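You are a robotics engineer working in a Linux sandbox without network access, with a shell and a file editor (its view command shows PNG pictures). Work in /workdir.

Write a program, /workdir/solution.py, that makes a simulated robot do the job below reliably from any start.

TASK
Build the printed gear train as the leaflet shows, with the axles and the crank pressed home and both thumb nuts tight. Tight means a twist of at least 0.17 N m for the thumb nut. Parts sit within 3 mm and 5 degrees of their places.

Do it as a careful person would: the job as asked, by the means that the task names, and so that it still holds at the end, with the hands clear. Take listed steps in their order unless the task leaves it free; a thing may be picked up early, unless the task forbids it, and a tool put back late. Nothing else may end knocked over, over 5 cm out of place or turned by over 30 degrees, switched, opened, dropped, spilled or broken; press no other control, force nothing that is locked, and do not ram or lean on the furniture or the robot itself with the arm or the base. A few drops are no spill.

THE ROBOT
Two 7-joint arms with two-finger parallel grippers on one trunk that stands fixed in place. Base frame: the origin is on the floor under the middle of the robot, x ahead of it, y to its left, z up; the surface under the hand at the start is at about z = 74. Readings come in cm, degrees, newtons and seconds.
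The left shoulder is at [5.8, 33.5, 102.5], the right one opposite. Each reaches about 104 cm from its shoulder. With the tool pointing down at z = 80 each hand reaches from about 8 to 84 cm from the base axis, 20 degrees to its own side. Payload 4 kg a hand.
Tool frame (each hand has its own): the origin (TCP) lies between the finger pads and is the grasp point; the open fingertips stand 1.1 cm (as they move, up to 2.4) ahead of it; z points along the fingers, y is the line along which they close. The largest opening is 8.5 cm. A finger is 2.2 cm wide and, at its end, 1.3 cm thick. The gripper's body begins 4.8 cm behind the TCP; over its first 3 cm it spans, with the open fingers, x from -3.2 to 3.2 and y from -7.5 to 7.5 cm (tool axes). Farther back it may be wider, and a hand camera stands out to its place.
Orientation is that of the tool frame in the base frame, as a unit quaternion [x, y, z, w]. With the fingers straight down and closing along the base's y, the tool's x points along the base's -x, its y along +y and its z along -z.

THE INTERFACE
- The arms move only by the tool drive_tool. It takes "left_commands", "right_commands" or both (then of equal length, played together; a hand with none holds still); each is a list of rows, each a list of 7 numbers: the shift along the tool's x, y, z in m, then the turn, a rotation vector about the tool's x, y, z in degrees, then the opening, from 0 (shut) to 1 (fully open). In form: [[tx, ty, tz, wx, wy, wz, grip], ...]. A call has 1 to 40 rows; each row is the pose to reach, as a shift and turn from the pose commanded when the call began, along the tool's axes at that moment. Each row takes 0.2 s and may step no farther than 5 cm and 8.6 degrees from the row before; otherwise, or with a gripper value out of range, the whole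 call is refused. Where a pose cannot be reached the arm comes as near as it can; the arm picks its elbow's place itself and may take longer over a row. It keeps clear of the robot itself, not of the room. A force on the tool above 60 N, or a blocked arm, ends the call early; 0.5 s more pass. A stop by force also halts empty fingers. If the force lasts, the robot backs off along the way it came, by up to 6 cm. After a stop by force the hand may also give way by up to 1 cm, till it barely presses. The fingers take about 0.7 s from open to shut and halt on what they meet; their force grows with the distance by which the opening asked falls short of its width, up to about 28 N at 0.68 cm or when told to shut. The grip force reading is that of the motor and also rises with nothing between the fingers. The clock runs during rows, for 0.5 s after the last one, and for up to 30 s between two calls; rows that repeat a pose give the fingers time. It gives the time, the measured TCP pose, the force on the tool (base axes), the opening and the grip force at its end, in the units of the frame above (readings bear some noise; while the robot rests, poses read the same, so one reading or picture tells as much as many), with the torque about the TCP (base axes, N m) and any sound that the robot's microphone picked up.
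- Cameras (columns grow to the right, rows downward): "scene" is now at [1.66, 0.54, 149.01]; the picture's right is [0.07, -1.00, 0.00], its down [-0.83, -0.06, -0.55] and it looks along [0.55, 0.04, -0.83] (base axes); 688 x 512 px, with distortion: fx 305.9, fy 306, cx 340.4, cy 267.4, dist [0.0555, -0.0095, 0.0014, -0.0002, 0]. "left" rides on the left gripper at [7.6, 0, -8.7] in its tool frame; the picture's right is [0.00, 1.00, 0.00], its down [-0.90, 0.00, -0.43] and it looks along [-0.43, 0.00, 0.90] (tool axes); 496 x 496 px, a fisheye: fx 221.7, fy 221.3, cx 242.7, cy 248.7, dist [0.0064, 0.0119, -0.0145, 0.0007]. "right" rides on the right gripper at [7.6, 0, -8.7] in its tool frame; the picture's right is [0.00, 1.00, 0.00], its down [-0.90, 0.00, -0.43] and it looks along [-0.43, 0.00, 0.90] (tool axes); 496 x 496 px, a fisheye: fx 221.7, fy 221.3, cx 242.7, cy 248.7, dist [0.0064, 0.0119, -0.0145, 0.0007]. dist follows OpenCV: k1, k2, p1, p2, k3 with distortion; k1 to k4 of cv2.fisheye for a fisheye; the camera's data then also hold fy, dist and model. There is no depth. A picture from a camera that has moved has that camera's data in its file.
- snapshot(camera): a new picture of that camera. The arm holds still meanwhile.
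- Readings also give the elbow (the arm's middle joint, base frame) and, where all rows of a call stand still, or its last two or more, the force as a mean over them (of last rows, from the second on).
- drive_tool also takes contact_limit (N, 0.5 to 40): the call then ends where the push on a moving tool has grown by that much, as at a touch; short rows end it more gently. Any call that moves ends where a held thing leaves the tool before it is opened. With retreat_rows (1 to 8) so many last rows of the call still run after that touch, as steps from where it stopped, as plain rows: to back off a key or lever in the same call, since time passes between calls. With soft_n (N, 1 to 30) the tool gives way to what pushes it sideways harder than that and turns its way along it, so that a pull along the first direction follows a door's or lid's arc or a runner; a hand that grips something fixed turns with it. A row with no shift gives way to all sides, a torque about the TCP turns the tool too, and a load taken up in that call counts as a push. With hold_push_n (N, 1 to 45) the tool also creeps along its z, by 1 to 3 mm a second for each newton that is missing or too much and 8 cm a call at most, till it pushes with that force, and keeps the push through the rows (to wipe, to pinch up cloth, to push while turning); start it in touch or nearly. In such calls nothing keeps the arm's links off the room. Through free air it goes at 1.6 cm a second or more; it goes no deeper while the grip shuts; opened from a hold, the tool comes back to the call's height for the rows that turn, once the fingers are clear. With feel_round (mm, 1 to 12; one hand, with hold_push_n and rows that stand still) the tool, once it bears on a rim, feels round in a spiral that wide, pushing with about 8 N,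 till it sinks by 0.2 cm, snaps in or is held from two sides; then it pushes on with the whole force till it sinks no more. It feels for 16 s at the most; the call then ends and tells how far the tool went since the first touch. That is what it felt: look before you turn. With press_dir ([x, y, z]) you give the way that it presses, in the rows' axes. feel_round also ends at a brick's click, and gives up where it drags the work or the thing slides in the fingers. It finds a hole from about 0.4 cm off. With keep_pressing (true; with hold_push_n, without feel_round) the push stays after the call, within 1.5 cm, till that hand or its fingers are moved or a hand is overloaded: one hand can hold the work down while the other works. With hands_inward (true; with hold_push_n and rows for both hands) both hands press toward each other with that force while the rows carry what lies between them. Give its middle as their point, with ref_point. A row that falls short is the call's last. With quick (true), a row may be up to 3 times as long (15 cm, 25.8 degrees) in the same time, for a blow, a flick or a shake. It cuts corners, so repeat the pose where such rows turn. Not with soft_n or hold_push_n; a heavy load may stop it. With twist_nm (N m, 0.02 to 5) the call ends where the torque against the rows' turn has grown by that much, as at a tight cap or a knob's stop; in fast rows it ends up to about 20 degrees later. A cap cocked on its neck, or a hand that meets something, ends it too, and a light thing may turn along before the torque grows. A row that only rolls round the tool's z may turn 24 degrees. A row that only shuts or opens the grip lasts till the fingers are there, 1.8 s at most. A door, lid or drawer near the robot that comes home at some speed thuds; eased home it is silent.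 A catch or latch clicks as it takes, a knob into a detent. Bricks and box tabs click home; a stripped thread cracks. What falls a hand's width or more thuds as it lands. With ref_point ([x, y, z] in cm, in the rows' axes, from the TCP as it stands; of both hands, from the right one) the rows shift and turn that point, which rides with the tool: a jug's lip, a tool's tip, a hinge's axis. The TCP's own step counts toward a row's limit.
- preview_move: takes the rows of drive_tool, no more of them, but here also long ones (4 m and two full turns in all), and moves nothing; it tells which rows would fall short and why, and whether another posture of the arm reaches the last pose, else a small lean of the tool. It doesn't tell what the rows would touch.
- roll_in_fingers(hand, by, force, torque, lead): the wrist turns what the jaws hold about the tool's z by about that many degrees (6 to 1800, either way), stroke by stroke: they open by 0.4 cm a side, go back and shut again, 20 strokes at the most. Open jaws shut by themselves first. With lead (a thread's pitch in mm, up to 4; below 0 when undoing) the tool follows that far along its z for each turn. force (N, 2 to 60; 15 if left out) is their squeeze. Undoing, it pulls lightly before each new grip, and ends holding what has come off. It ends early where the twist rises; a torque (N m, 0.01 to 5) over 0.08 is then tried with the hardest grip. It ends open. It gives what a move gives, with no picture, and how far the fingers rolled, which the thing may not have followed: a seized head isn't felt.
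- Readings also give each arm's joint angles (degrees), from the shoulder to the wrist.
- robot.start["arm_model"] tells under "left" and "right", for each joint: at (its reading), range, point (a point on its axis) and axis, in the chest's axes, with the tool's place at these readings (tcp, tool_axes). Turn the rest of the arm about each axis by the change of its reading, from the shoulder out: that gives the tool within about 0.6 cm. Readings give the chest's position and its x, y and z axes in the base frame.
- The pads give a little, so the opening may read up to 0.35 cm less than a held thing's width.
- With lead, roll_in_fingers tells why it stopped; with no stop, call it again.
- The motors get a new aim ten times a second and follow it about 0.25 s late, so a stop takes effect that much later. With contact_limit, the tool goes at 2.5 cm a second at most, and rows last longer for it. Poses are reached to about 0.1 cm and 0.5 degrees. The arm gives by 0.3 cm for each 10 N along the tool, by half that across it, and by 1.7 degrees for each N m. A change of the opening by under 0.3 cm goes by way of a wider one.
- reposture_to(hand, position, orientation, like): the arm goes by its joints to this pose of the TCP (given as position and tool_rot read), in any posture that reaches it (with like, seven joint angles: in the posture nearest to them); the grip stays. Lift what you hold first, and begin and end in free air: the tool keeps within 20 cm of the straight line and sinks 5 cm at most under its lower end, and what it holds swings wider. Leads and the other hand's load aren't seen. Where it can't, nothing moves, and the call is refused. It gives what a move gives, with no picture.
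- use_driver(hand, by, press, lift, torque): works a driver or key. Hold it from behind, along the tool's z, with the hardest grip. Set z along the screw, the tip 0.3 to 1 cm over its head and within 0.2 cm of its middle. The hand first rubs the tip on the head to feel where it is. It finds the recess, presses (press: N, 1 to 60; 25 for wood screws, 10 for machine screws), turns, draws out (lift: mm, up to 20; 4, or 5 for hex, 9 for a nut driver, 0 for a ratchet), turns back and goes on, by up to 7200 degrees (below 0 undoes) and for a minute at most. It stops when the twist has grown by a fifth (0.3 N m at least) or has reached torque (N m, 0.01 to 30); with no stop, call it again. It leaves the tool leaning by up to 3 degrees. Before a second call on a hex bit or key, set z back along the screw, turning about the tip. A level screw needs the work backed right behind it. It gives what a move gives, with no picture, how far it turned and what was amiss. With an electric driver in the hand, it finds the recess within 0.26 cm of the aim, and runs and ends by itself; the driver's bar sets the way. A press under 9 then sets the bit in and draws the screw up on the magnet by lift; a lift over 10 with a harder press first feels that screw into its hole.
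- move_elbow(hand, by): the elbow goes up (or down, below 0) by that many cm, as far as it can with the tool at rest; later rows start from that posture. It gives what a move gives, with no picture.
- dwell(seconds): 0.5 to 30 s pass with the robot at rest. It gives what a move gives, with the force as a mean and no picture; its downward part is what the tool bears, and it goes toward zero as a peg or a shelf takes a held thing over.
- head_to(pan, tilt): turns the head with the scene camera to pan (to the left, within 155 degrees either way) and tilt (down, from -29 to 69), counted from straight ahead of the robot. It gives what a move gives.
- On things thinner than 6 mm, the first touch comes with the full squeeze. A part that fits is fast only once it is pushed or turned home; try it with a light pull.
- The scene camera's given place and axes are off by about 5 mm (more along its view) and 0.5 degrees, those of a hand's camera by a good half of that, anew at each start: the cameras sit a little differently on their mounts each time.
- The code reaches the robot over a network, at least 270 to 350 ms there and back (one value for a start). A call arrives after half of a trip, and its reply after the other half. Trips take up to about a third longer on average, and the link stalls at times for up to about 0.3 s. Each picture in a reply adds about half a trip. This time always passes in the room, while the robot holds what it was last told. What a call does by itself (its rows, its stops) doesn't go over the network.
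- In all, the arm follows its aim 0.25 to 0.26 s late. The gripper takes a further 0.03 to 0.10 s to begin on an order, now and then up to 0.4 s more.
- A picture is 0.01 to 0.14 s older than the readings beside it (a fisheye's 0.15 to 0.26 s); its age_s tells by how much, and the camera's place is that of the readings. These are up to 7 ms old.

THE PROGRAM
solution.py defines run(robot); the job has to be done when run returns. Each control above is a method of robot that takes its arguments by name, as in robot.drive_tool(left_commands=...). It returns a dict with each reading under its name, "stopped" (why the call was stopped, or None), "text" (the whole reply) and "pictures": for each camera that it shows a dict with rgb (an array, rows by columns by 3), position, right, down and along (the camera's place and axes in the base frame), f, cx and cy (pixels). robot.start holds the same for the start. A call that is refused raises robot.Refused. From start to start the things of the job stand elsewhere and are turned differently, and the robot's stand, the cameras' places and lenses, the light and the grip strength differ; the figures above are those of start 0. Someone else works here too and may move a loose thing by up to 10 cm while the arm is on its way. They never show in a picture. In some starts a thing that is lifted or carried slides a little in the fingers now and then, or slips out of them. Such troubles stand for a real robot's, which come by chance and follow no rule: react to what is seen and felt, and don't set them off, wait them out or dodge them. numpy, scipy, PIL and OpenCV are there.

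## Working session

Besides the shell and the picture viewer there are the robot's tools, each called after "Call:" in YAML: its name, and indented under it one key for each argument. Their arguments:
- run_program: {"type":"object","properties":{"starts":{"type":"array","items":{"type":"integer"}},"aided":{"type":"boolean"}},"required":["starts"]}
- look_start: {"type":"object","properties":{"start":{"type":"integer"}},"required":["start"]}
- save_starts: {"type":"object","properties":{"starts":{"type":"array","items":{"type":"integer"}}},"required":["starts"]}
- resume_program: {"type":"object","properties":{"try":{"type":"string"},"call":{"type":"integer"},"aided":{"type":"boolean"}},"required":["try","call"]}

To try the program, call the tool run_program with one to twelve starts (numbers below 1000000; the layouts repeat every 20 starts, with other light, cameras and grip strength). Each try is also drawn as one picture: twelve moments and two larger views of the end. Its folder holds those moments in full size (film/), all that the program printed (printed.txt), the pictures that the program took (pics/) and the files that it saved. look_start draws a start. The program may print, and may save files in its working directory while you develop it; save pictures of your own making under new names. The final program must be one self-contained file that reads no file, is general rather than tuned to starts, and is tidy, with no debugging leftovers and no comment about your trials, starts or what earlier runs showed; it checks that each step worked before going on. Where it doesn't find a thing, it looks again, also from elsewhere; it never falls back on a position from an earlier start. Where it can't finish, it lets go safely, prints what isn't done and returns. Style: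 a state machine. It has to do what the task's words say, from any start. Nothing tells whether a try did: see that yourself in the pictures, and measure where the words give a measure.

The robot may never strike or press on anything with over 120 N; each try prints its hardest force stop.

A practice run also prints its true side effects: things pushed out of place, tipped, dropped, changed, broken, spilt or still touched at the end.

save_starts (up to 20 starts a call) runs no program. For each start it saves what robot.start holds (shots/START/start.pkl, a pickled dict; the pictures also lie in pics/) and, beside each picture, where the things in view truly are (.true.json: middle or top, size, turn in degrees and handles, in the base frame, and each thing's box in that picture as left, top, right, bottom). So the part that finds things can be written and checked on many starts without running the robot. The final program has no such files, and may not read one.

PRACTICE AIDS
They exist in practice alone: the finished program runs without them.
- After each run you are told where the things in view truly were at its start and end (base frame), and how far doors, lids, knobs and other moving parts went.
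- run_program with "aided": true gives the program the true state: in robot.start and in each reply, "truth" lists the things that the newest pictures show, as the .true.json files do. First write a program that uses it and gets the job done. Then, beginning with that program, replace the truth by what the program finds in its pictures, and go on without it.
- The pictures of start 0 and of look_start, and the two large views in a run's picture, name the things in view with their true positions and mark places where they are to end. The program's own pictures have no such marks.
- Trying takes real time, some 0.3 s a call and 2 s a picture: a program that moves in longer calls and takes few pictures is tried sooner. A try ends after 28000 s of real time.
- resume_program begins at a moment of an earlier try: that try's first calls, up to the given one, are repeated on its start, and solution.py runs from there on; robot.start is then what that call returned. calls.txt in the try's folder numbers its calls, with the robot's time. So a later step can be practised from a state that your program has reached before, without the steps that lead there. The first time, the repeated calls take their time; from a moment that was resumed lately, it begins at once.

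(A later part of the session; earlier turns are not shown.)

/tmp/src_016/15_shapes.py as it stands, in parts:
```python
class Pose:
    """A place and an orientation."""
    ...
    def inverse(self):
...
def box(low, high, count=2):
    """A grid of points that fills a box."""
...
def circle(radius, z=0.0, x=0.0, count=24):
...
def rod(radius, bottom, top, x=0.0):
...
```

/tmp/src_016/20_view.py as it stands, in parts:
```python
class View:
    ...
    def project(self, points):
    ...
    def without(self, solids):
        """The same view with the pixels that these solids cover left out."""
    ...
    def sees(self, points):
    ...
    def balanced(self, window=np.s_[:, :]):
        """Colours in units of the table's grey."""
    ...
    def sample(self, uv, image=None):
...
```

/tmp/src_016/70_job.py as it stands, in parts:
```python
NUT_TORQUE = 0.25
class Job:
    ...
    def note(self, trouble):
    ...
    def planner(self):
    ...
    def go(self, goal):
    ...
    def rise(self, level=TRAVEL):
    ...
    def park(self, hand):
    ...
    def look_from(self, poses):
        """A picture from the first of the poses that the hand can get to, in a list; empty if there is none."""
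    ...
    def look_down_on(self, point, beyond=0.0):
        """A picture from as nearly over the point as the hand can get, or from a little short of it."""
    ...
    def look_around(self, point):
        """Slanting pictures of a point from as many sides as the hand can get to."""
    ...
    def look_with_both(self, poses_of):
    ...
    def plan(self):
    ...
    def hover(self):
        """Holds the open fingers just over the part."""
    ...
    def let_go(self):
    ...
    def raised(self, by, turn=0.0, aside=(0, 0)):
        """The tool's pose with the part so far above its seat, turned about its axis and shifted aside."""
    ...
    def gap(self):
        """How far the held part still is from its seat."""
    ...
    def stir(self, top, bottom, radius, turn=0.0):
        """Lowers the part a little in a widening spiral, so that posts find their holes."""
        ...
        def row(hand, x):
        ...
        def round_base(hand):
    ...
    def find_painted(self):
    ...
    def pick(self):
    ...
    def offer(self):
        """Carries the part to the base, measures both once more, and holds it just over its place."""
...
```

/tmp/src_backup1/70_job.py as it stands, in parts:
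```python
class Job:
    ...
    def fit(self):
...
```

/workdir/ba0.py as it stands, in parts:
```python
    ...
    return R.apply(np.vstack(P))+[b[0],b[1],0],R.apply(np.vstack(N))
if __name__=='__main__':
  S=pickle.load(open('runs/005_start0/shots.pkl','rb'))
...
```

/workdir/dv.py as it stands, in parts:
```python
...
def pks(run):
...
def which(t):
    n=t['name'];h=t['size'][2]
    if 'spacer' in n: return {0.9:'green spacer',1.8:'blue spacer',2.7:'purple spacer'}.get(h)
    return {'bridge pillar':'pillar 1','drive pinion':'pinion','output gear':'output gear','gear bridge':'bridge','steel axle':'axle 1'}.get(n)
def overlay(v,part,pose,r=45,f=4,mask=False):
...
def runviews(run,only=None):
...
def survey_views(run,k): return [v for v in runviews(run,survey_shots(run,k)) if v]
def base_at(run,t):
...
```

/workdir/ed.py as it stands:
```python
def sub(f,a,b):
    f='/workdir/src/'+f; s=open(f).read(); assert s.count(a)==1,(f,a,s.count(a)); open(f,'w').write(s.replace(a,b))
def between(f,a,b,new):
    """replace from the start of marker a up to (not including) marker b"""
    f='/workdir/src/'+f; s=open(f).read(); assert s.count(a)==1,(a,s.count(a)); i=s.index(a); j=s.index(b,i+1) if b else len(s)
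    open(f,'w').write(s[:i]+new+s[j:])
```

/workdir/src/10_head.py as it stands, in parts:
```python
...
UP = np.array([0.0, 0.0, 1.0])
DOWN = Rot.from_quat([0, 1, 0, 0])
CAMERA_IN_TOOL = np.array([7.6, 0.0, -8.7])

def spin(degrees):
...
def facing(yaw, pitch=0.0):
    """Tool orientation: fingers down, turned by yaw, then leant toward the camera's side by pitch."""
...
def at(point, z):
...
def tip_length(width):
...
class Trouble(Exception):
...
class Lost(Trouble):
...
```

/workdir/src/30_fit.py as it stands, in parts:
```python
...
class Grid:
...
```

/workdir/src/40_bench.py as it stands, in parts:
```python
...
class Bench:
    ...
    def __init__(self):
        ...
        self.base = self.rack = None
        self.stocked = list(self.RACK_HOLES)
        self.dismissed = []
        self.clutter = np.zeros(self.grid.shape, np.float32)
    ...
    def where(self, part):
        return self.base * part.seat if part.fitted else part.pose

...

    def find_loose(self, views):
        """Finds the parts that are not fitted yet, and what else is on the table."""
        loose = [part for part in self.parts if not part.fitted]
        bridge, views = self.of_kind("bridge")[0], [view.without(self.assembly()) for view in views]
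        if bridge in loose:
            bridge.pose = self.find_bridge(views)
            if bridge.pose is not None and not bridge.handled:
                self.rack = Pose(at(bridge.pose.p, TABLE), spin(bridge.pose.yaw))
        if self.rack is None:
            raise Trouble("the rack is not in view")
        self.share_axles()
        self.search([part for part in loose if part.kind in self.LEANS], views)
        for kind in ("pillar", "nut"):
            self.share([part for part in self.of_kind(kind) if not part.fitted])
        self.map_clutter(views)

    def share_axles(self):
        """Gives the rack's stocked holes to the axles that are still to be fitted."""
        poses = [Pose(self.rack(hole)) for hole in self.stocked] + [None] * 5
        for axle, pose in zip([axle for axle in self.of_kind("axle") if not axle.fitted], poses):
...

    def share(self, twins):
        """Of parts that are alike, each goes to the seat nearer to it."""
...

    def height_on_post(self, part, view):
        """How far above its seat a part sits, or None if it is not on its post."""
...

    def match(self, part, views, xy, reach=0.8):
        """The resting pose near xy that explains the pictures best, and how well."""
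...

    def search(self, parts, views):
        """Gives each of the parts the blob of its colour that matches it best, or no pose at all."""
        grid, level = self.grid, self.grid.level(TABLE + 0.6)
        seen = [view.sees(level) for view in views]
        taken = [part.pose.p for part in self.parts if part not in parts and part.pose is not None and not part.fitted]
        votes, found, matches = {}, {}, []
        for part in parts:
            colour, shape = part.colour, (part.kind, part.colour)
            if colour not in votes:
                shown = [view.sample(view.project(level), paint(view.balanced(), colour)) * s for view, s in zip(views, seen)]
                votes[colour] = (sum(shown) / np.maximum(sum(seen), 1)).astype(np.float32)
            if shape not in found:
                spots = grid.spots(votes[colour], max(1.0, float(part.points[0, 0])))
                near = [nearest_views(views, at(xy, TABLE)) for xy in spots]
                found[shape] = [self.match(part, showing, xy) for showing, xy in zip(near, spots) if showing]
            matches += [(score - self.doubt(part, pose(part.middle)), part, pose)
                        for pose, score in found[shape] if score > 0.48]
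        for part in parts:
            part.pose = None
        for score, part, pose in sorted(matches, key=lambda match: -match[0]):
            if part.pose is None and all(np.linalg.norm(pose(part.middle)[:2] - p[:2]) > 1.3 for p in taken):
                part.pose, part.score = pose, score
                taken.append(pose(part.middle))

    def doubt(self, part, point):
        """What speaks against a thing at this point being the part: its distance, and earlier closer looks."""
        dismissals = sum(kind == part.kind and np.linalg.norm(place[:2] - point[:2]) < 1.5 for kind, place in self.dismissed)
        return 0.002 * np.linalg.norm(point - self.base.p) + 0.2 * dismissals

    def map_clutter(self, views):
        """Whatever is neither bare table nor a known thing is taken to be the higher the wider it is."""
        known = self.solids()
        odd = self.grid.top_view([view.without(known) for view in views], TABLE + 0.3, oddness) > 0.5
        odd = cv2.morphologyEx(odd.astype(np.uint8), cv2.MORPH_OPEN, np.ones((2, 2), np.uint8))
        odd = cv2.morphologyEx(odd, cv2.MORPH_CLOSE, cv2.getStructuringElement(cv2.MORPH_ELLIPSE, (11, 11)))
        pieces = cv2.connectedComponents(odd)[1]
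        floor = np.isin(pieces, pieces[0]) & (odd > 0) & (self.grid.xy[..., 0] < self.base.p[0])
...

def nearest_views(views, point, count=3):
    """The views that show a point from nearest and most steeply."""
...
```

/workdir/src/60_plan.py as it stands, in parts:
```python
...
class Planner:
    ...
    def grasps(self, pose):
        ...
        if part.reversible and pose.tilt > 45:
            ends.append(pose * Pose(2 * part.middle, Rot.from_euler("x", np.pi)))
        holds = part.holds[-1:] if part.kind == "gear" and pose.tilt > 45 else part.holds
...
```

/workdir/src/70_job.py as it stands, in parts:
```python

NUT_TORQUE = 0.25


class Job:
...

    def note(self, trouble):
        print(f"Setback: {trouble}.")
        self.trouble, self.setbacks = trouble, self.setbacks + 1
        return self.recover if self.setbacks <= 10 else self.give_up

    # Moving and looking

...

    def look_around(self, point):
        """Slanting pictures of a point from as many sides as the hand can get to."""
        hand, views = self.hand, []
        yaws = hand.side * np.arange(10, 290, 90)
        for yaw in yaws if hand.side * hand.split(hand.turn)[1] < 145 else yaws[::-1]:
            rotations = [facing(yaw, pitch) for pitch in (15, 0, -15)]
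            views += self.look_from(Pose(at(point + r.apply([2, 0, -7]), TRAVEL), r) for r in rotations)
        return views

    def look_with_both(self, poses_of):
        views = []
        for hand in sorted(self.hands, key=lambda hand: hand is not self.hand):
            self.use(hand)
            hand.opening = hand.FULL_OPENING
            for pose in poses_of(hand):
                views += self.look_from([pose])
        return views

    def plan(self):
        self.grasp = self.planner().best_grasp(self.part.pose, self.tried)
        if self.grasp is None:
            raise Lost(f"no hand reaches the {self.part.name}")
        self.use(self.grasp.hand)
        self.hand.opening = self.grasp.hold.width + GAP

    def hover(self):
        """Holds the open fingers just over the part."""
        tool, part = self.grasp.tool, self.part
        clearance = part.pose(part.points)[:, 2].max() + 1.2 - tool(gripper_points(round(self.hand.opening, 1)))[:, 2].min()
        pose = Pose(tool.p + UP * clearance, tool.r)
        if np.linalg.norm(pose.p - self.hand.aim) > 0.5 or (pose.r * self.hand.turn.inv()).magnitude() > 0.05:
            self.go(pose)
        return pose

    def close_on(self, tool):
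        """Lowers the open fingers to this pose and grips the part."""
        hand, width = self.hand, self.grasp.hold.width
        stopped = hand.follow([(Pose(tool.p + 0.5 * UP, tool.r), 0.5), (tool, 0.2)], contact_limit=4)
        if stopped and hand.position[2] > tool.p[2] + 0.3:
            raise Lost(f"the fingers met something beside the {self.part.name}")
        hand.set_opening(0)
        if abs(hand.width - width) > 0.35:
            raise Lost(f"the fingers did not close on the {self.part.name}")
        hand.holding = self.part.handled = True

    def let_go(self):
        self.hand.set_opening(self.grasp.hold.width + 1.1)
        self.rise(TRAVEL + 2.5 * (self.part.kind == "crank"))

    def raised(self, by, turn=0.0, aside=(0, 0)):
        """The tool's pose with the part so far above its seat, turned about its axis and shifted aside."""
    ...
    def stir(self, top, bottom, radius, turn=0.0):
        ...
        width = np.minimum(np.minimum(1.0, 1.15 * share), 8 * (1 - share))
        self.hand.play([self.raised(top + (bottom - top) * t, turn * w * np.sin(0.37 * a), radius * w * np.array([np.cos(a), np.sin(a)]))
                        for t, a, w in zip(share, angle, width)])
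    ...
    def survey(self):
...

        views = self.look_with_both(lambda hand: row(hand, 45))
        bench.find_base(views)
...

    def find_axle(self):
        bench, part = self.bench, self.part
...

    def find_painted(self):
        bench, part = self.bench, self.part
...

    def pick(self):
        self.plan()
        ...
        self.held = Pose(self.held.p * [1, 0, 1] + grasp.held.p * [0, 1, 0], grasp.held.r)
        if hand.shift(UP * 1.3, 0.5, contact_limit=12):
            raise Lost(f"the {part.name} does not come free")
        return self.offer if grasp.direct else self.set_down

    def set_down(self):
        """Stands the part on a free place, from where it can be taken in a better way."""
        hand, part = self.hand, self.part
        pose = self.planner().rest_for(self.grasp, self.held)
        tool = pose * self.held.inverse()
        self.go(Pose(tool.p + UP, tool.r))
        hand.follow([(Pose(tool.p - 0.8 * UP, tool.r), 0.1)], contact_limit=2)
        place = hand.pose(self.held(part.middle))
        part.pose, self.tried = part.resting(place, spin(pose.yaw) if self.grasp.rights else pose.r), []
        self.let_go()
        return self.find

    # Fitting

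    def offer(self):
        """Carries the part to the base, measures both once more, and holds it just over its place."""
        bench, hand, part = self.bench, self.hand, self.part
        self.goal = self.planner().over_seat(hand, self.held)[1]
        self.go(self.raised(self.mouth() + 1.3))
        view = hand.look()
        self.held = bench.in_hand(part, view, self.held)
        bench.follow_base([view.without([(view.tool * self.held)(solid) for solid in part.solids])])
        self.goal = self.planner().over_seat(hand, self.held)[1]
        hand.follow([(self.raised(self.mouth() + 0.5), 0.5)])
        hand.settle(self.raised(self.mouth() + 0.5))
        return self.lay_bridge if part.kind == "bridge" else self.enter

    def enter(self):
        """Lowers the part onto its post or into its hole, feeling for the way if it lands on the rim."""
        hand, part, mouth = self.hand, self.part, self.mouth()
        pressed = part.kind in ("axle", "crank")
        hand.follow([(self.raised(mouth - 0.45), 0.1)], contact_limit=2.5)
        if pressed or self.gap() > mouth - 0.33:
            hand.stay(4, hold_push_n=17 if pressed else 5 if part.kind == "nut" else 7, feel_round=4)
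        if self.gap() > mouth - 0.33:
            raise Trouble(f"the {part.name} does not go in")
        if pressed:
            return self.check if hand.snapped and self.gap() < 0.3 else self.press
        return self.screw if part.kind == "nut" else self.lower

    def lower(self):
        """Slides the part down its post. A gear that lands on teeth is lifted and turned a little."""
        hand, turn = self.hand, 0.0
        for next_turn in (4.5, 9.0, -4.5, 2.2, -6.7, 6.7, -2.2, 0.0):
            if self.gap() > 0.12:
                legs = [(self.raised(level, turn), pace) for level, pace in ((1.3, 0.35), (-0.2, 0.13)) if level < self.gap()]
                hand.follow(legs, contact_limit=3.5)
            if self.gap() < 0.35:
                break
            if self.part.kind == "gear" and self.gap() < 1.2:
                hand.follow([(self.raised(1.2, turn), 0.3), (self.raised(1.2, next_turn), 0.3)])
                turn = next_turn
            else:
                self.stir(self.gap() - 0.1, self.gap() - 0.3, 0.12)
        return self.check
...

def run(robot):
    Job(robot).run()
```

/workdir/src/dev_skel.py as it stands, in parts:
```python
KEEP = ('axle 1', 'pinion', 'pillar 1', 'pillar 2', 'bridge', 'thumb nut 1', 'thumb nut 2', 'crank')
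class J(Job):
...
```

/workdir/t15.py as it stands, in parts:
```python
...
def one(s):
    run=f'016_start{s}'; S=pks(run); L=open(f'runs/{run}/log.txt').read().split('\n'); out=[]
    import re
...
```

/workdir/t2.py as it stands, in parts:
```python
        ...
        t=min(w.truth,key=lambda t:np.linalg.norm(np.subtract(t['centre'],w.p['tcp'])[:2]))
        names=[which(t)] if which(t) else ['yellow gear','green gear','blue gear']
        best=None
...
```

```bash
cd /workdir; python3 - <<'E'
from ed import *
between('70_job.py','''    def note(''','''    # Moving''','''    def note(self, trouble):
        print(f"Setback: {trouble}.")
        self.trouble, self.setbacks = trouble, self.setbacks + 1
        return self.recover if self.setbacks <= PATIENCE else self.give_up

''')
sub('70_job.py','''NUT_TORQUE = 0.25
''','''NUT_TORQUE = 0.25
PATIENCE = 14
''')
between('70_job.py','''    def look_around(''','''    def look_with_both''','''    def look_around(self, point):
        """Slanting pictures of a point from as many sides as the hand can get to."""
        hand, views = self.hand, []
        yaws = hand.side * np.arange(10, 290, 90)
        hand.opening = hand.FULL_OPENING
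        for yaw in yaws if hand.side * hand.split(hand.turn)[1] < 145 else yaws[::-1]:
            rotations = [facing(yaw, pitch) for pitch in (15, 0, -15)]
            views += self.look_from(Pose(at(point + r.apply([2, 0, -7]), TRAVEL + lift), r) for lift in (0, 3) for r in rotations)
        return views

''')
sub('70_job.py','''        self.rise(TRAVEL + 2.5 * (self.part.kind == "crank"))
''','''        self.rise(TRAVEL + 2.5 * (self.part.kind == "crank"))
''')
sub('70_job.py','''        self.hand.play([self.raised(top''','''        self.hand.play([self.raised(top''')
between('70_job.py','''        views = self.look_with_both(lambda hand: row(hand, 45))''','''    def find_axle''','''        views = []
        if self.part and self.part.handled and self.part.pose:
            views += self.look_around(self.part.pose(self.part.middle))
        views += self.look_with_both(lambda hand: row(hand, 45))
        guess = bench.find_base(views)
        bench.base = bench.base or guess
        views += self.look_with_both(lambda hand: row(hand, min(bench.base.p[0] + 21, 68)) + round_base(hand))
        if not self.calibrated:
            base, agreeing = calibrate(self.hands, views, bench.BASE_RIM, bench.base)
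            bench.base, self.calibrated = Pose(at(base.p, TABLE), base.r), agreeing > 0.75
            if not self.calibrated:
                bench.base = None
                raise Lost("the pictures of the base do not agree")
        bench.follow_base(views, [guess])
        bench.find_loose(views)
        return self.choose

    def choose(self):
        """Takes the next step of the leaflet."""
        part = next((part for part in self.bench.parts if not part.fitted), None)
        if part is None:
            return self.finish
        if part is not self.part:
            self.part, self.tried, self.setbacks = part, [], 0
        if part.entered:
            return self.resume
        if part.pose is None:
            raise Lost(f"the {part.name} is nowhere to be seen")
        return self.find

    def find(self):
        """Looks at the part from close by to learn exactly how it stands."""
        part = self.part
        self.plan()
        if part.kind in ("axle", "bridge"):
            return self.find_axle if part.kind == "axle" else self.find_bridge
        standing = part.pose.tilt < 4 and abs(part.pose.p[2] - TABLE) < 0.1
        return self.find_standing if standing and not self.tried else self.inspect

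''')
between('70_job.py','''    def find_painted(''','''    def pick(''','''    def find_standing(self):
        bench, part = self.bench, self.part
        views = self.look_down_on(part.pose(part.middle))
        pose, overlap = bench.match(part, views, part.pose(part.middle))
        if overlap < 0.45:
            raise Lost(f"the {part.name} is not where it was")
        part.pose = pose
        if overlap < 0.75 or pose.tilt > 4:
            return self.inspect
        self.plan()
        self.hover()
        views.append(self.hand.look())
        sliding = [X, Y] if part.round else [X, Y, YAW]
        free, overlaps = fit_outline(views, part, pose, sliding + [Z], reach=0.3)
        if overlaps[1] < 0.3:
            raise Lost(f"the {part.name} has moved")
        if min(overlaps) < 0.75 or abs(free.p[2] - TABLE) > 0.25:
            return self.inspect
        part.pose = fit_outline(views, part, pose, sliding, reach=0.2)[0]
        return self.pick

    def inspect(self):
        """Looks from all sides at a part that may lie, lean, or sit on its post."""
        bench, part = self.bench, self.part
        point = part.pose(part.middle)
        pose, overlap = bench.examine(part, self.look_down_on(point) + self.look_around(point), point)
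        if overlap < 0.62:
            bench.dismissed.append((part.kind, point))
            raise Lost(f"the {part.name} is not where it was taken to be")
        part.pose = pose
        offset = pose(part.middle) - (bench.base * part.seat)(part.middle)
        if np.linalg.norm(offset[:2]) < 0.45 and min(pose.tilt, 180 - pose.tilt * part.reversible) < 15:
            part.entered = part.kind in ("nut", "crank") and offset[2] < self.mouth() - 0.3
            part.fitted = not part.entered and abs(offset[2]) < 0.42
        return self.choose if part.entered or part.fitted else self.pick

''')
between('70_job.py','''        if hand.shift(UP * 1.3''','''    # Fitting''','''        if hand.shift(UP * 1.3, 0.5, contact_limit=12):
            hand.holding = False
            raise Lost(f"the {part.name} does not come free")
        return self.offer if grasp.direct else self.set_down

    def set_down(self):
        """Stands the part on a free place, from where it can be taken in a better way."""
        hand, part = self.hand, self.part
        pose = self.planner().rest_for(self.grasp, self.held)
        tool = pose * self.held.inverse()
        self.go(Pose(tool.p + part.leeway * UP, tool.r))
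        hand.follow([(Pose(tool.p - 0.8 * UP, tool.r), 0.1)], contact_limit=2)
        place = hand.pose(self.held(part.middle))
        part.pose = part.resting(place, spin(pose.yaw) if self.grasp.rights else pose.r)
        self.tried = [self.grasp] * (self.grasp.tilt_left > 1)
        self.let_go()
        return self.survey if self.grasp.direct else self.find

''')
between('70_job.py','''    def offer(''','''def run(robot)''','''    def offer(self):
        """Carries the part to the base, measures both once more, and holds it just over its place."""
        bench, hand, part = self.bench, self.hand, self.part
        self.goal = self.planner().over_seat(hand, self.held)[1]
        self.go(self.raised(self.mouth() + part.leeway))
        if abs(hand.width - self.grasp.hold.width) > 0.35:
            raise Slid(f"the {part.name} has turned in the fingers")
        view = hand.look()
        self.held = bench.in_hand(part, view, self.held)
        bench.follow_base([view.without([(view.tool * self.held)(solid) for solid in part.solids])])
        self.goal = self.planner().over_seat(hand, self.held)[1]
        if hand.follow([(self.raised(self.mouth() + 0.5), 0.22)], contact_limit=4) and self.gap() > self.mouth() + 0.55:
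            raise Slid(f"the {part.name} has slid down in the fingers")
        hand.settle(self.raised(self.mouth() + 0.5))
        return self.lay_bridge if part.kind == "bridge" else self.enter

    def enter(self):
        """Lowers the part onto its post or into its hole, feeling for the way if it lands on the rim."""
        hand, part, mouth = self.hand, self.part, self.mouth()
        hand.follow([(self.raised(0.3 if part.kind == "nut" else mouth - 0.45), 0.1)], contact_limit=2.5)
        if part.pressed or self.gap() > mouth - 0.33:
            hand.stay(4, hold_push_n=17 if part.pressed else 5, feel_round=4)
        if self.gap() > mouth - 0.33 and not hand.snapped:
            raise Trouble(f"the {part.name} does not go in")
        part.entered = part.pressed or part.kind == "nut"
        if part.pressed:
            return self.check if hand.snapped and abs(self.gap()) < 0.3 else self.press
        return self.screw if part.kind == "nut" else self.lower

    def lower(self):
        """Slides the part down its post. A gear that lands on teeth is lifted and turned a little."""
        hand, turn, stirs = self.hand, 0.0, 0
        paces = ((1.15, 0.35), (0.6, 0.07), (-0.2, 0.13)) if self.part.kind == "gear" else ((0.7, 0.35), (-0.2, 0.13))
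        for next_turn in (9.0, 4.5, -4.5, 6.7, 2.2, -2.2, -6.7, 0.0):
            if self.gap() > 0.12:
                hand.follow([(self.raised(level, turn), pace) for level, pace in paces if level < self.gap()], contact_limit=2.8)
            if self.gap() < 0.35 or stirs == 2:
                break
            if self.part.kind == "gear" and self.gap() < 1.15:
                hand.follow([(self.raised(1.2, turn), 0.1)], contact_limit=4)
                if self.gap() < 1.0:
                    break
                hand.follow([(self.raised(1.2, next_turn), 0.3)])
                turn = next_turn
            else:
                stirs += 1
                self.stir(self.gap() - 0.05, self.gap() - 0.2, 0.14)
        return self.check

    def lay_bridge(self):
        """Works the bridge over the studs and the pinion, and then over the axles."""
        hand, mouth = self.hand, self.mouth()
        hand.follow([(self.raised(mouth - 0.4), 0.05)], contact_limit=2)
        level = min(self.gap(), mouth + 0.15)
        for attempt in range(4):
            self.stir(level - 0.1 - 0.05 * attempt, level - 0.3 - 0.05 * attempt, 0.2 + 0.06 * attempt, 0.3 * attempt)
            hand.follow([(self.raised(level - 0.5), 0.05)])
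            hand.stay(3)
            if np.linalg.norm(hand.moment[:2]) < 0.12 and hand.force[2] < 1.5:
                break
        for attempt in range(6):
            hand.follow([(self.raised(-0.2), 0.08)], contact_limit=3)
            if self.gap() < 0.42:
                return self.check
            level, push = self.gap(), 0.08 * (attempt % 3)
            self.stir(level - 0.1 - push, level - 0.3 - push, 0.22 + 0.02 * attempt)
            if self.gap() > level - 0.3:
                hand.follow([(self.raised(level + 0.3), 0.1)])
        raise Trouble("the bridge does not go down over the axles")

    def resume(self):
        """Goes back to a part that is on its place but not home yet."""
        part = self.part
        part.pose = self.bench.base * part.seat
        self.plan()
        self.goal = self.grasp.tool
        self.hover()
        return self.screw if part.kind == "nut" else self.press

    def press(self):
        """Presses a part that has entered home with the closed fingertips."""
        hand, part = self.hand, self.part
        top = self.bench.base(part.seat.p + UP * part.painted[0][:, 2].max()) + UP * tip_length(0)
        self.let_go()
        hand.set_opening(0)
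        hand.follow([(Pose(top + 1.8 * UP, hand.turn), 0.6)], contact_limit=4)
        hand.follow([(Pose(top - 0.3 * UP, hand.turn), 0.15)], contact_limit=3)
        hand.stay(8, hold_push_n=30)
        short = hand.position[2] - top[2]
        self.rise(TRAVEL + 2.5)
        if abs(short) > 0.25:
            part.entered = short > 0 and self.setbacks % 3 < 2
            raise Trouble(f"the {part.name} does not go home")
        return self.check

    def screw(self):
        """Runs the thumb nut down its stud till it bears."""
        hand = self.hand
        for _ in range(8):
            if not hand.holding:
                hand.follow([(self.raised(0.2), 0.2)], contact_limit=4)
            stopped = hand.roll(720, NUT_TORQUE)
            if stopped and "torque" in stopped:
                return self.tighten
            if stopped:
                break
        self.part.entered = False
        raise Misplaced(f"the {self.part.name} does not run down")

    def tighten(self):
        return self.check

    def check(self):
        """Lets go and looks whether the part sits on its seat."""
        bench, hand, part = self.bench, self.hand, self.part
        self.let_go()
        part.pose, part.entered = bench.base * part.seat, False
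        if part.kind != "axle":
            view = hand.look()
            bench.follow_base([view.without([part.pose(solid) for solid in part.solids])])
            if not bench.is_seated(part, view):
                raise Misplaced(f"the {part.name} is not on its seat")
        part.fitted = True
        for axle in bench.of_kind("axle")[1:]:
            if hand.tugged and axle is not part and axle.seat.p[0] == part.seat.p[0] and part.entry == AXLE_TOP:
                axle.fitted, axle.entered = False, True
        hand.tugged = False
        return self.choose

    # Setbacks and the end

    def recover(self):
        """Draws the hand back and decides where to go on."""
        hand, part, trouble = self.hand, self.part, self.trouble
        if hand.holding:
            clear = TABLE + part.entry + 1.0 - hand.pose(self.held(part.points))[:, 2].min()
            hand.shift(UP * np.clip(clear, 1.0, 6.0), 0.3, contact_limit=8)
            retry = self.grasp.direct and self.setbacks % 3 and not isinstance(trouble, (Slid, Lost))
            return self.offer if retry else self.set_down
        if isinstance(trouble, Slipped):
            part.pose, part.entered = part.resting(hand.position, part.pose.r), False
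        else:
            hand.set_opening(max(hand.width, self.grasp.hold.width if self.grasp else 0) + 1.1)
        self.rise()
        return self.inspect if isinstance(trouble, Misplaced) and part.kind != "bridge" else self.survey

    def give_up(self):
        print("Not done:", ", ".join(part.name for part in self.bench.parts if not part.fitted))

    def finish(self):
        for hand in sorted(self.hands, key=lambda hand: hand is not self.hand):
            self.park(hand)
        print("The gear train is built.")


''')
between('40_bench.py','''    def height_on_post(''','''    def match(''','''    def is_seated(self, part, view):
        """Whether the picture shows the part on its post and down on its seat."""
        seat = self.base * part.seat
        if part.kind == "bridge":
            pose, agreeing = self.BRIDGE_RIM.fit([view], seat, orangeness, [X, Y, Z, YAW], (0.6, 0.3, 0.1))
            self.last_check = (pose.p[2] - seat.p[2], agreeing)
            return agreeing > 20 and abs(pose.p[2] - seat.p[2]) < 0.3
        posts = [self.base(rod(0.4, part.seat.p[2] + 2 * part.middle[2], AXLE_TOP, x)) for x in AXLE_X]
        view = view.without(posts[1:] if part.entry == AXLE_TOP and part.kind != "pinion" else [])
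        fits = [fit_outline([view], part, Pose(seat.p + UP * lift, seat.r), [Z], reach=0.4) for lift in (0, 1.5, 3.5)]
        pose, overlaps = max(fits, key=lambda fit: fit[1][0] - 0.02 * abs(fit[0].p[2] - seat.p[2]))
        self.last_check = (pose.p[2] - seat.p[2], overlaps[0])
        return overlaps[0] > 0.55 and abs(pose.p[2] - seat.p[2]) < (0.9 if part.kind == "spacer" else 0.5)

    def unhidden(self, part, views, point):
        """The views without the fitted things that stand before this point or look like the part."""
        things = [(self.base(solid), "steel") for solid in self.BASE[2:]]
        things += [(self.where(other)(solid), other.colour) for other in self.parts if other.fitted for solid in other.solids]
        return [view.without([solid for solid, colour in things if colour == part.colour
                              or np.linalg.norm(solid.mean(0) - view.origin) < np.linalg.norm(point - view.origin) - 0.5])
                for view in views]

    def examine(self, part, views, point):
        """Like match, but the part may also rest on something and lean in any way."""
        def fitted(pose, freedoms, reach=0.5):
            pose, overlaps = fit_outline(views, part, pose, freedoms, reach=reach)
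            return pose, float(np.mean(overlaps))

        views, level = self.unhidden(part, views, point), [X, Y, Z] + [YAW] * (not part.round)
        resting, overlap = self.match(part, views, point)
        point = fitted(Pose(point - part.middle), [X, Y, Z], 1.5)[0](part.middle)
        starts = [Pose(point - turn.apply(part.middle), turn) for turn in all_turns(part)]
        patches = [Patch(view, part.colour, point + box(-np.ones(3), np.ones(3)) * part.radius, 0.5) for view in views]
        starts.sort(key=lambda pose: -sum(patch.overlap(part.painted, pose) for patch in patches))
        free, best = max((fitted(pose, [X, Y, Z, ROLL, PITCH, YAW], 0.7) for pose in [resting] + starts[:3]), key=lambda fit: fit[1])
        free = self.right_way_up(part, views, free)
        if free.tilt < 12:
            upright = fitted(Pose(free(part.middle) - part.middle, spin(free.yaw)), level, 0.3)
            free, best = upright if upright[1] > best - 0.02 else (free, best)
        if overlap > best - 0.02 and resting.axis @ free.axis > -0.5 - part.reversible:
            return resting, overlap
        return free, best

    @staticmethod
    def right_way_up(part, views, pose):
        """Settles what the outline leaves open. A gear's upper side bears a pointer or a small wheel; the other is plain."""
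        if part.kind != "gear":
            return pose * Pose(2 * part.middle, OVER) if part.reversible and pose.tilt > 90 else pose
        rings, vote = np.array([circle(radius, 0.4, 0, 60) for radius in (1.15, 1.4, 1.65)]), 0.0
        for view in views:
            toward = view.origin - pose.p
            front = pose.axis @ toward / np.linalg.norm(toward)
            points = pose(rings + 0.4 * np.sign(front) * UP)
            shades = brightness(view.sample(view.project(points)))[view.sees(points)]
            if len(shades) > 90:
                low, middle, high = np.percentile(shades, [3, 50, 97])
                vote += front * abs(front) * np.clip((high - low) / middle - 0.35, -0.2, 0.2)
        return pose if vote >= 0 else pose * Pose(0.8 * UP, OVER)

''')
between('40_bench.py','''    def search(''','''    def doubt(''','''    def search(self, parts, views):
        """Gives each of the parts the blob of its colour that matches it best, or no pose at all."""
        taken = [part.pose.p for part in self.parts if part not in parts and part.pose is not None and not part.fitted]
        found, matches = {}, []
        for part in parts:
            shape = (part.kind, part.colour, part.handled)
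            if shape not in found:
                found[shape] = self.candidates(part, views)
            matches += [(score - self.doubt(part, pose(part.middle)), part, pose) for pose, score in found[shape] if score > 0.48]
        for part in parts:
            part.pose = None
        for score, part, pose in sorted(matches, key=lambda match: -match[0]):
            if part.pose is None and all(np.linalg.norm(pose(part.middle)[:2] - p[:2]) > 1.3 for p in taken):
                part.pose, part.score = pose, score
                taken.append(pose(part.middle))

    def candidates(self, part, views):
        """Poses and overlaps for the blobs of a part's colour. One that has been handled may have fallen onto something."""
        grid, found = self.grid, []
        alike = [self.where(other)(solid) for other in self.parts if other.fitted and other.colour == part.colour for solid in other.solids]
        views = [view.without(alike) for view in views]
        paints = [paint(view.balanced(), part.colour) for view in views]
        support = cv2.dilate(self.heights(but=[part]), np.ones((11, 11), np.uint8)) if part.handled else None
        for height in (0.6, 2.4, 4.2, 6.0, 7.5) if part.handled else (0.6,):
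            level = grid.level(TABLE + height)
            seen = [view.sees(level) for view in views]
            votes = sum(view.sample(view.project(level), image) * s for view, image, s in zip(views, paints, seen))
            for xy in grid.spots((votes / np.maximum(sum(seen), 1)).astype(np.float32), max(1.0, float(part.points[0, 0]))):
                point = at(xy, TABLE + height)
                showing = nearest_views(views, point, 4 if part.handled else 3)
                if showing and (height < 1 or support[grid.index(point)] > height - 2.5):
                    near = part.handled and (part.pose is None or np.linalg.norm(xy - part.pose.p[:2]) < 15)
                    found += [self.examine(part, showing, point)] if near else [self.match(part, showing, point)] * (height < 1)
        return found

''')
between('40_bench.py','''    def find_loose(''','''    def share(''','''    def find_loose(self, views):
        """Finds the parts that are not fitted yet, and what else is on the table."""
        loose = [part for part in self.parts if not part.fitted and not part.entered]
        bridge = self.of_kind("bridge")[0]
        if bridge in loose:
            bridge.pose = self.find_bridge(views)
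            if bridge.pose is not None and not bridge.handled:
                self.rack = Pose(at(bridge.pose.p, TABLE), spin(bridge.pose.yaw))
        if self.rack is None:
            raise Lost("the rack is not in view")
        for axle, hole in zip(self.of_kind("axle"), self.RACK_HOLES):
            if axle in loose and not axle.handled:
                axle.pose = Pose(self.rack(hole))
        self.search([part for part in loose if part.kind in self.LEANS], views)
        for kind in ("pillar", "nut"):
            self.share([part for part in loose if part.kind == kind and not part.handled])
        self.map_clutter(views)

''')
sub('40_bench.py','''        self.stocked = list(self.RACK_HOLES)
''','')
sub('40_bench.py','''        return self.base * part.seat if part.fitted else part.pose''','''        return self.base * part.seat if part.fitted or part.entered else part.pose''')
sub('40_bench.py','''def nearest_views(''','''def all_turns(part):
    """Orientations spread over all the ways in which a part can lie."""
    rings = [(0, 1), (30, 6), (60, 10), (90, 12)] + [(120, 10), (150, 6), (180, 1)] * (not part.reversible)
    return [Rot.from_euler("ZYZ", [360 * i / count, tilt, roll], degrees=True)
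            for tilt, count in rings for i in range(count) for roll in ([0] if part.round else range(0, 360, 45))]


def nearest_views(''')
sub('10_head.py','''CAMERA_IN_TOOL =''','''OVER = Rot.from_quat([1, 0, 0, 0])
CAMERA_IN_TOOL =''')
sub('60_plan.py','''Rot.from_euler("x", np.pi)''','''OVER''')
E
cat > t16.py <<'E'
from dv import *
import sys,time
def truth_axis(t): return t['centre'],t['tilt']
def bench_at(run,t,name):
    B=Bench(); B.base=base_at(run,t); k=[p.name for p in B.parts].index(name)
    for j,p in enumerate(B.parts): p.fitted=j<k
    B.parts[k].handled=True
    return B,B.parts[k]
if __name__=='__main__':
  for s,t0,t1,name,pt in ((41,825,850,'output gear',(39.5,-1,75)),(46,845,884,'pillar 1',(55.9,10,75)),(51,540,590,'blue gear',(52,-35.5,75)),(51,690,745,'output gear',(40.9,-1.5,75))):
    run=f'016_start{s}'; S=pks(run); idx=[i for i,p in enumerate(S) if t0<p['t']<t1 and 'find' in p['tag']][:5]
    V=[v for v in runviews(run,idx) if v]; B,part=bench_at(run,min(t0,600),name)
    c=time.time(); pose,ov=B.examine(part,V,np.array(pt,float)); print(s,name,len(V),pose(part.middle),round(pose.tilt,1),round(ov,2),round(time.time()-c,1),'s')
  for s,k,name,last in ((41,2,'output gear',(36.7,.2)),(46,2,'pillar 1',(56,10)),(51,2,'output gear',(38,-1)),(53,1,'green spacer',None),(44,2,'crank',None),(57,1,'thumb nut 1',(26.5,-13.9))):
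    run=f'016_start{s}'; V=survey_views(run,k); B,part=bench_at(run,min(V[0].p['t'],640 if s==51 else 1e9),name); B.rack=Pose((70,0,74))
    part.handled=last is not None
    if last: part.pose=Pose(at(last,74))
    c=time.time(); g=B.find_base(V[:4]); n=B.follow_base(V,[g]); B.find_loose(V); print(s,V[0].tag,len(V),'base',g.p,g.yaw,B.base.p,n,round(time.time()-c,1),'s', part.pose and (part.pose(part.middle),round(part.pose.tilt),round(part.score,2)),[p.name for p in B.parts if not p.fitted and not p.pose])
    if s==46: pickle.dump((B.base.p,B.base.yaw),open('/tmp/x','wb')); B46=B,part
E
python3 t16.py
```

```text
41 output gear 2 [39.28 -1.23 76.24] 173.3 0.94 1.1 s
46 pillar 1 5 [55.87  9.99 75.9 ] 0.0 0.85 1.0 s
51 blue gear 5 [ 52.1  -35.73  74.9 ] 0.0 0.92 1.3 s
51 output gear 4 [40.97 -1.42 75.64] 29.1 0.92 2.0 s
41 survey output gear 9 base [35.4  7.5 74. ] -78.0 [35.25  7.71 74.  ] 84 10.3 s (array([39.59, -2.28, 74.5 ]), 0, np.float64(0.92)) []
46 survey pillar 1 9 base [ 53.4 -11.7  74. ] -96.00000000000001 [ 53.38 -11.89  74.  ] 84 18.2 s (array([ 45.15, -14.  ,  75.9 ]), 0, np.float64(0.82)) []
51 survey output gear 10 base [36.  -6.9 74. ] -89.99999999999999 [36.01 -6.99 74.  ] 173 12.5 s (array([40.97, -1.45, 75.52]), 30, np.float64(0.91)) []
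53 survey green spacer 12 base [43.5  3.  74. ] -96.00000000000001 [43.5   2.93 74.  ] 547 20.7 s (array([32.92, -0.83, 74.45]), 0, np.float64(0.84)) []
44 survey thumb nut 2 9 base [27.9 23.7 74. ] -89.99999999999999 [36.53 18.84 74.  ] 100 3.0 s (array([ 51.27, -12.24,  75.85]), 0, np.float64(0.81)) []
57 survey thumb nut 1 9 base [ 23.1 -12.3  74. ] 89.99999999999999 [29.71 -2.33 74.  ] 138 10.5 s (array([30.03, 17.91, 74.6 ]), 0, np.float64(0.88)) []
```

```bash
cd /workdir && ls -la . src && wc -l src/*.py && cat mk.sh lg.sh ed.py
```

```text
.:
total 248
drwxr-xr-x  8 agent agent  4096 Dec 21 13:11 .
drwxr-xr-x 22 root  root   4096 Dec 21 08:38 ..
-rw-r--r--  1 agent agent   296 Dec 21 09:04 ba0.npy
-rw-r--r--  1 agent agent  2964 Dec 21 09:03 ba0.py
-rw-r--r--  1 agent agent  1125 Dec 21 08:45 cam.py
-rw-r--r--  1 agent agent  4130 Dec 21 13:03 dv.py
-rw-r--r--  1 agent agent   399 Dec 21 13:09 ed.py
-rw-r--r--  1 agent agent  2265 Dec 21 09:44 exp_data.py
-rw-r--r--  1 agent agent  4178 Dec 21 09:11 explib.py
-rwxr-xr-x  1 agent agent   489 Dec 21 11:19 lg.sh
-rwxr-xr-x  1 agent agent   137 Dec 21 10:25 mk.sh
-rw-r--r--  1 agent agent  4055 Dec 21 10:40 mounts.pkl
-rw-r--r--  1 agent agent   569 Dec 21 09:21 orth.py
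drwxr-xr-x  2 agent agent  4096 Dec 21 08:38 pics
-rw-r--r--  1 agent agent   477 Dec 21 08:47 pin.py
-rwxr-xr-x  1 agent agent   281 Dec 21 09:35 pr.sh
drwxr-xr-x 48 agent agent  4096 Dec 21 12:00 runs
-rw-r--r--  1 agent agent   542 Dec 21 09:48 sh.py
drwxr-xr-x 22 agent agent  4096 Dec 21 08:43 shots
-rw-r--r--  1 agent agent 75894 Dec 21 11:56 solution.py
drwxr-xr-x  2 agent agent  4096 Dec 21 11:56 src
drwxr-xr-x  3 agent agent  4096 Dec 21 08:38 start0
-rw-r--r--  1 agent agent   272 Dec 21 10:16 t1.py
-rw-r--r--  1 agent agent  1301 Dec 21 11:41 t10.py
-rw-r--r--  1 agent agent   300 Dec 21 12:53 t11.py
-rw-r--r--  1 agent agent  1201 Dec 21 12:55 t12.py
-rw-r--r--  1 agent agent   419 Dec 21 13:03 t13.py
-rw-r--r--  1 agent agent  1201 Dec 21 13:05 t14.py
-rw-r--r--  1 agent agent  1089 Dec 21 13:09 t15.py
-rw-r--r--  1 agent agent  1638 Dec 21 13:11 t16.py
-rw-r--r--  1 agent agent  1207 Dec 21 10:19 t2.py
-rw-r--r--  1 agent agent   744 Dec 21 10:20 t3.py
-rw-r--r--  1 agent agent  1161 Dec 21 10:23 t4.py
-rw-r--r--  1 agent agent  1071 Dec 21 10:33 t5.py
-rw-r--r--  1 agent agent  1401 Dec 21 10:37 t6.py
-rw-r--r--  1 agent agent   470 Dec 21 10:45 t7.py
-rw-r--r--  1 agent agent  1650 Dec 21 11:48 t8.py
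-rw-r--r--  1 agent agent   591 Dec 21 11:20 t9.py
-rw-r--r--  1 agent agent   803 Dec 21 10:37 t_cal.py
-rw-r--r--  1 agent agent   365 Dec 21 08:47 tile.py
-rw-r--r--  1 agent agent   282 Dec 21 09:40 truth.py
drwxr-xr-x  2 agent agent  4096 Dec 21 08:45 v

src:
total 132
drwxr-xr-x 2 agent agent  4096 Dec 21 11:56 .
drwxr-xr-x 8 agent agent  4096 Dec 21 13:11 ..
-rw-r--r-- 1 agent agent  1860 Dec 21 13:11 10_head.py
-rw-r--r-- 1 agent agent  2159 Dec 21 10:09 15_shapes.py
-rw-r--r-- 1 agent agent  3853 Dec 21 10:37 20_view.py
-rw-r--r-- 1 agent agent  3840 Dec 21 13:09 25_parts.py
-rw-r--r-- 1 agent agent 13665 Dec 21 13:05 30_fit.py
-rw-r--r-- 1 agent agent 16882 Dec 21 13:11 40_bench.py
-rw-r--r-- 1 agent agent  7671 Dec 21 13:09 50_hand.py
-rw-r--r-- 1 agent agent  9388 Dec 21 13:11 60_plan.py
-rw-r--r-- 1 agent agent 20033 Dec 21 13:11 70_job.py
-rw-r--r-- 1 agent agent  3910 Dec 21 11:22 dev_bridge.py
-rw-r--r-- 1 agent agent  4381 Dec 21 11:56 dev_common.py
-rw-r--r-- 1 agent agent   800 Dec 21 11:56 dev_run.py
-rw-r--r-- 1 agent agent  2037 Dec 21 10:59 dev_skel.py
-rw-r--r-- 1 agent agent  4532 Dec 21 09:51 exp_carry.py
-rw-r--r-- 1 agent agent   995 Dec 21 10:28 exp_move.py
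   74 src/10_head.py
   54 src/15_shapes.py
   77 src/20_view.py
   72 src/25_parts.py
  272 src/30_fit.py
  280 src/40_bench.py
  147 src/50_hand.py
  160 src/60_plan.py
  440 src/70_job.py
   68 src/dev_bridge.py
   57 src/dev_common.py
   14 src/dev_run.py
   41 src/dev_skel.py
   65 src/exp_carry.py
   18 src/exp_move.py
 1839 total
#!/bin/bash
cat src/[0-9]*.py src/dev_common.py src/$1.py > solution.py && python3 -c "import ast;ast.parse(open('solution.py').read())"
#!/bin/bash
# lg.sh RUN [from-time] [to-time] [width]
d=$(ls -d runs/$1* | head -1)
sed -E "s/  +/ /g; s/\[ /[/g; s/ q \[[^]]*\]//; s/[a-z]* tool \(row[^)]*\): //; s/the force on the tool changed by as much as was asked[^[]*/TOUCH /; s/it sank and bears again[^[]*/SANK /; s/the (left|right) tool went since the first touch: //; s/'contact_limit'/cl/; s/'hold_push_n'/push/; s/'feel_round'/feel/" $d/log.txt | awk -v a=${2:-0} -v b=${3:-99999} '($1+0)>=a && ($1+0)<=b' | cut -c1-${4:-260}
def sub(f,a,b):
    f='/workdir/src/'+f; s=open(f).read(); assert s.count(a)==1,(f,a,s.count(a)); open(f,'w').write(s.replace(a,b))
def between(f,a,b,new):
    """replace from the start of marker a up to (not including) marker b"""
    f='/workdir/src/'+f; s=open(f).read(); assert s.count(a)==1,(a,s.count(a)); i=s.index(a); j=s.index(b,i+1) if b else len(s)
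    open(f,'w').write(s[:i]+new+s[j:])
```

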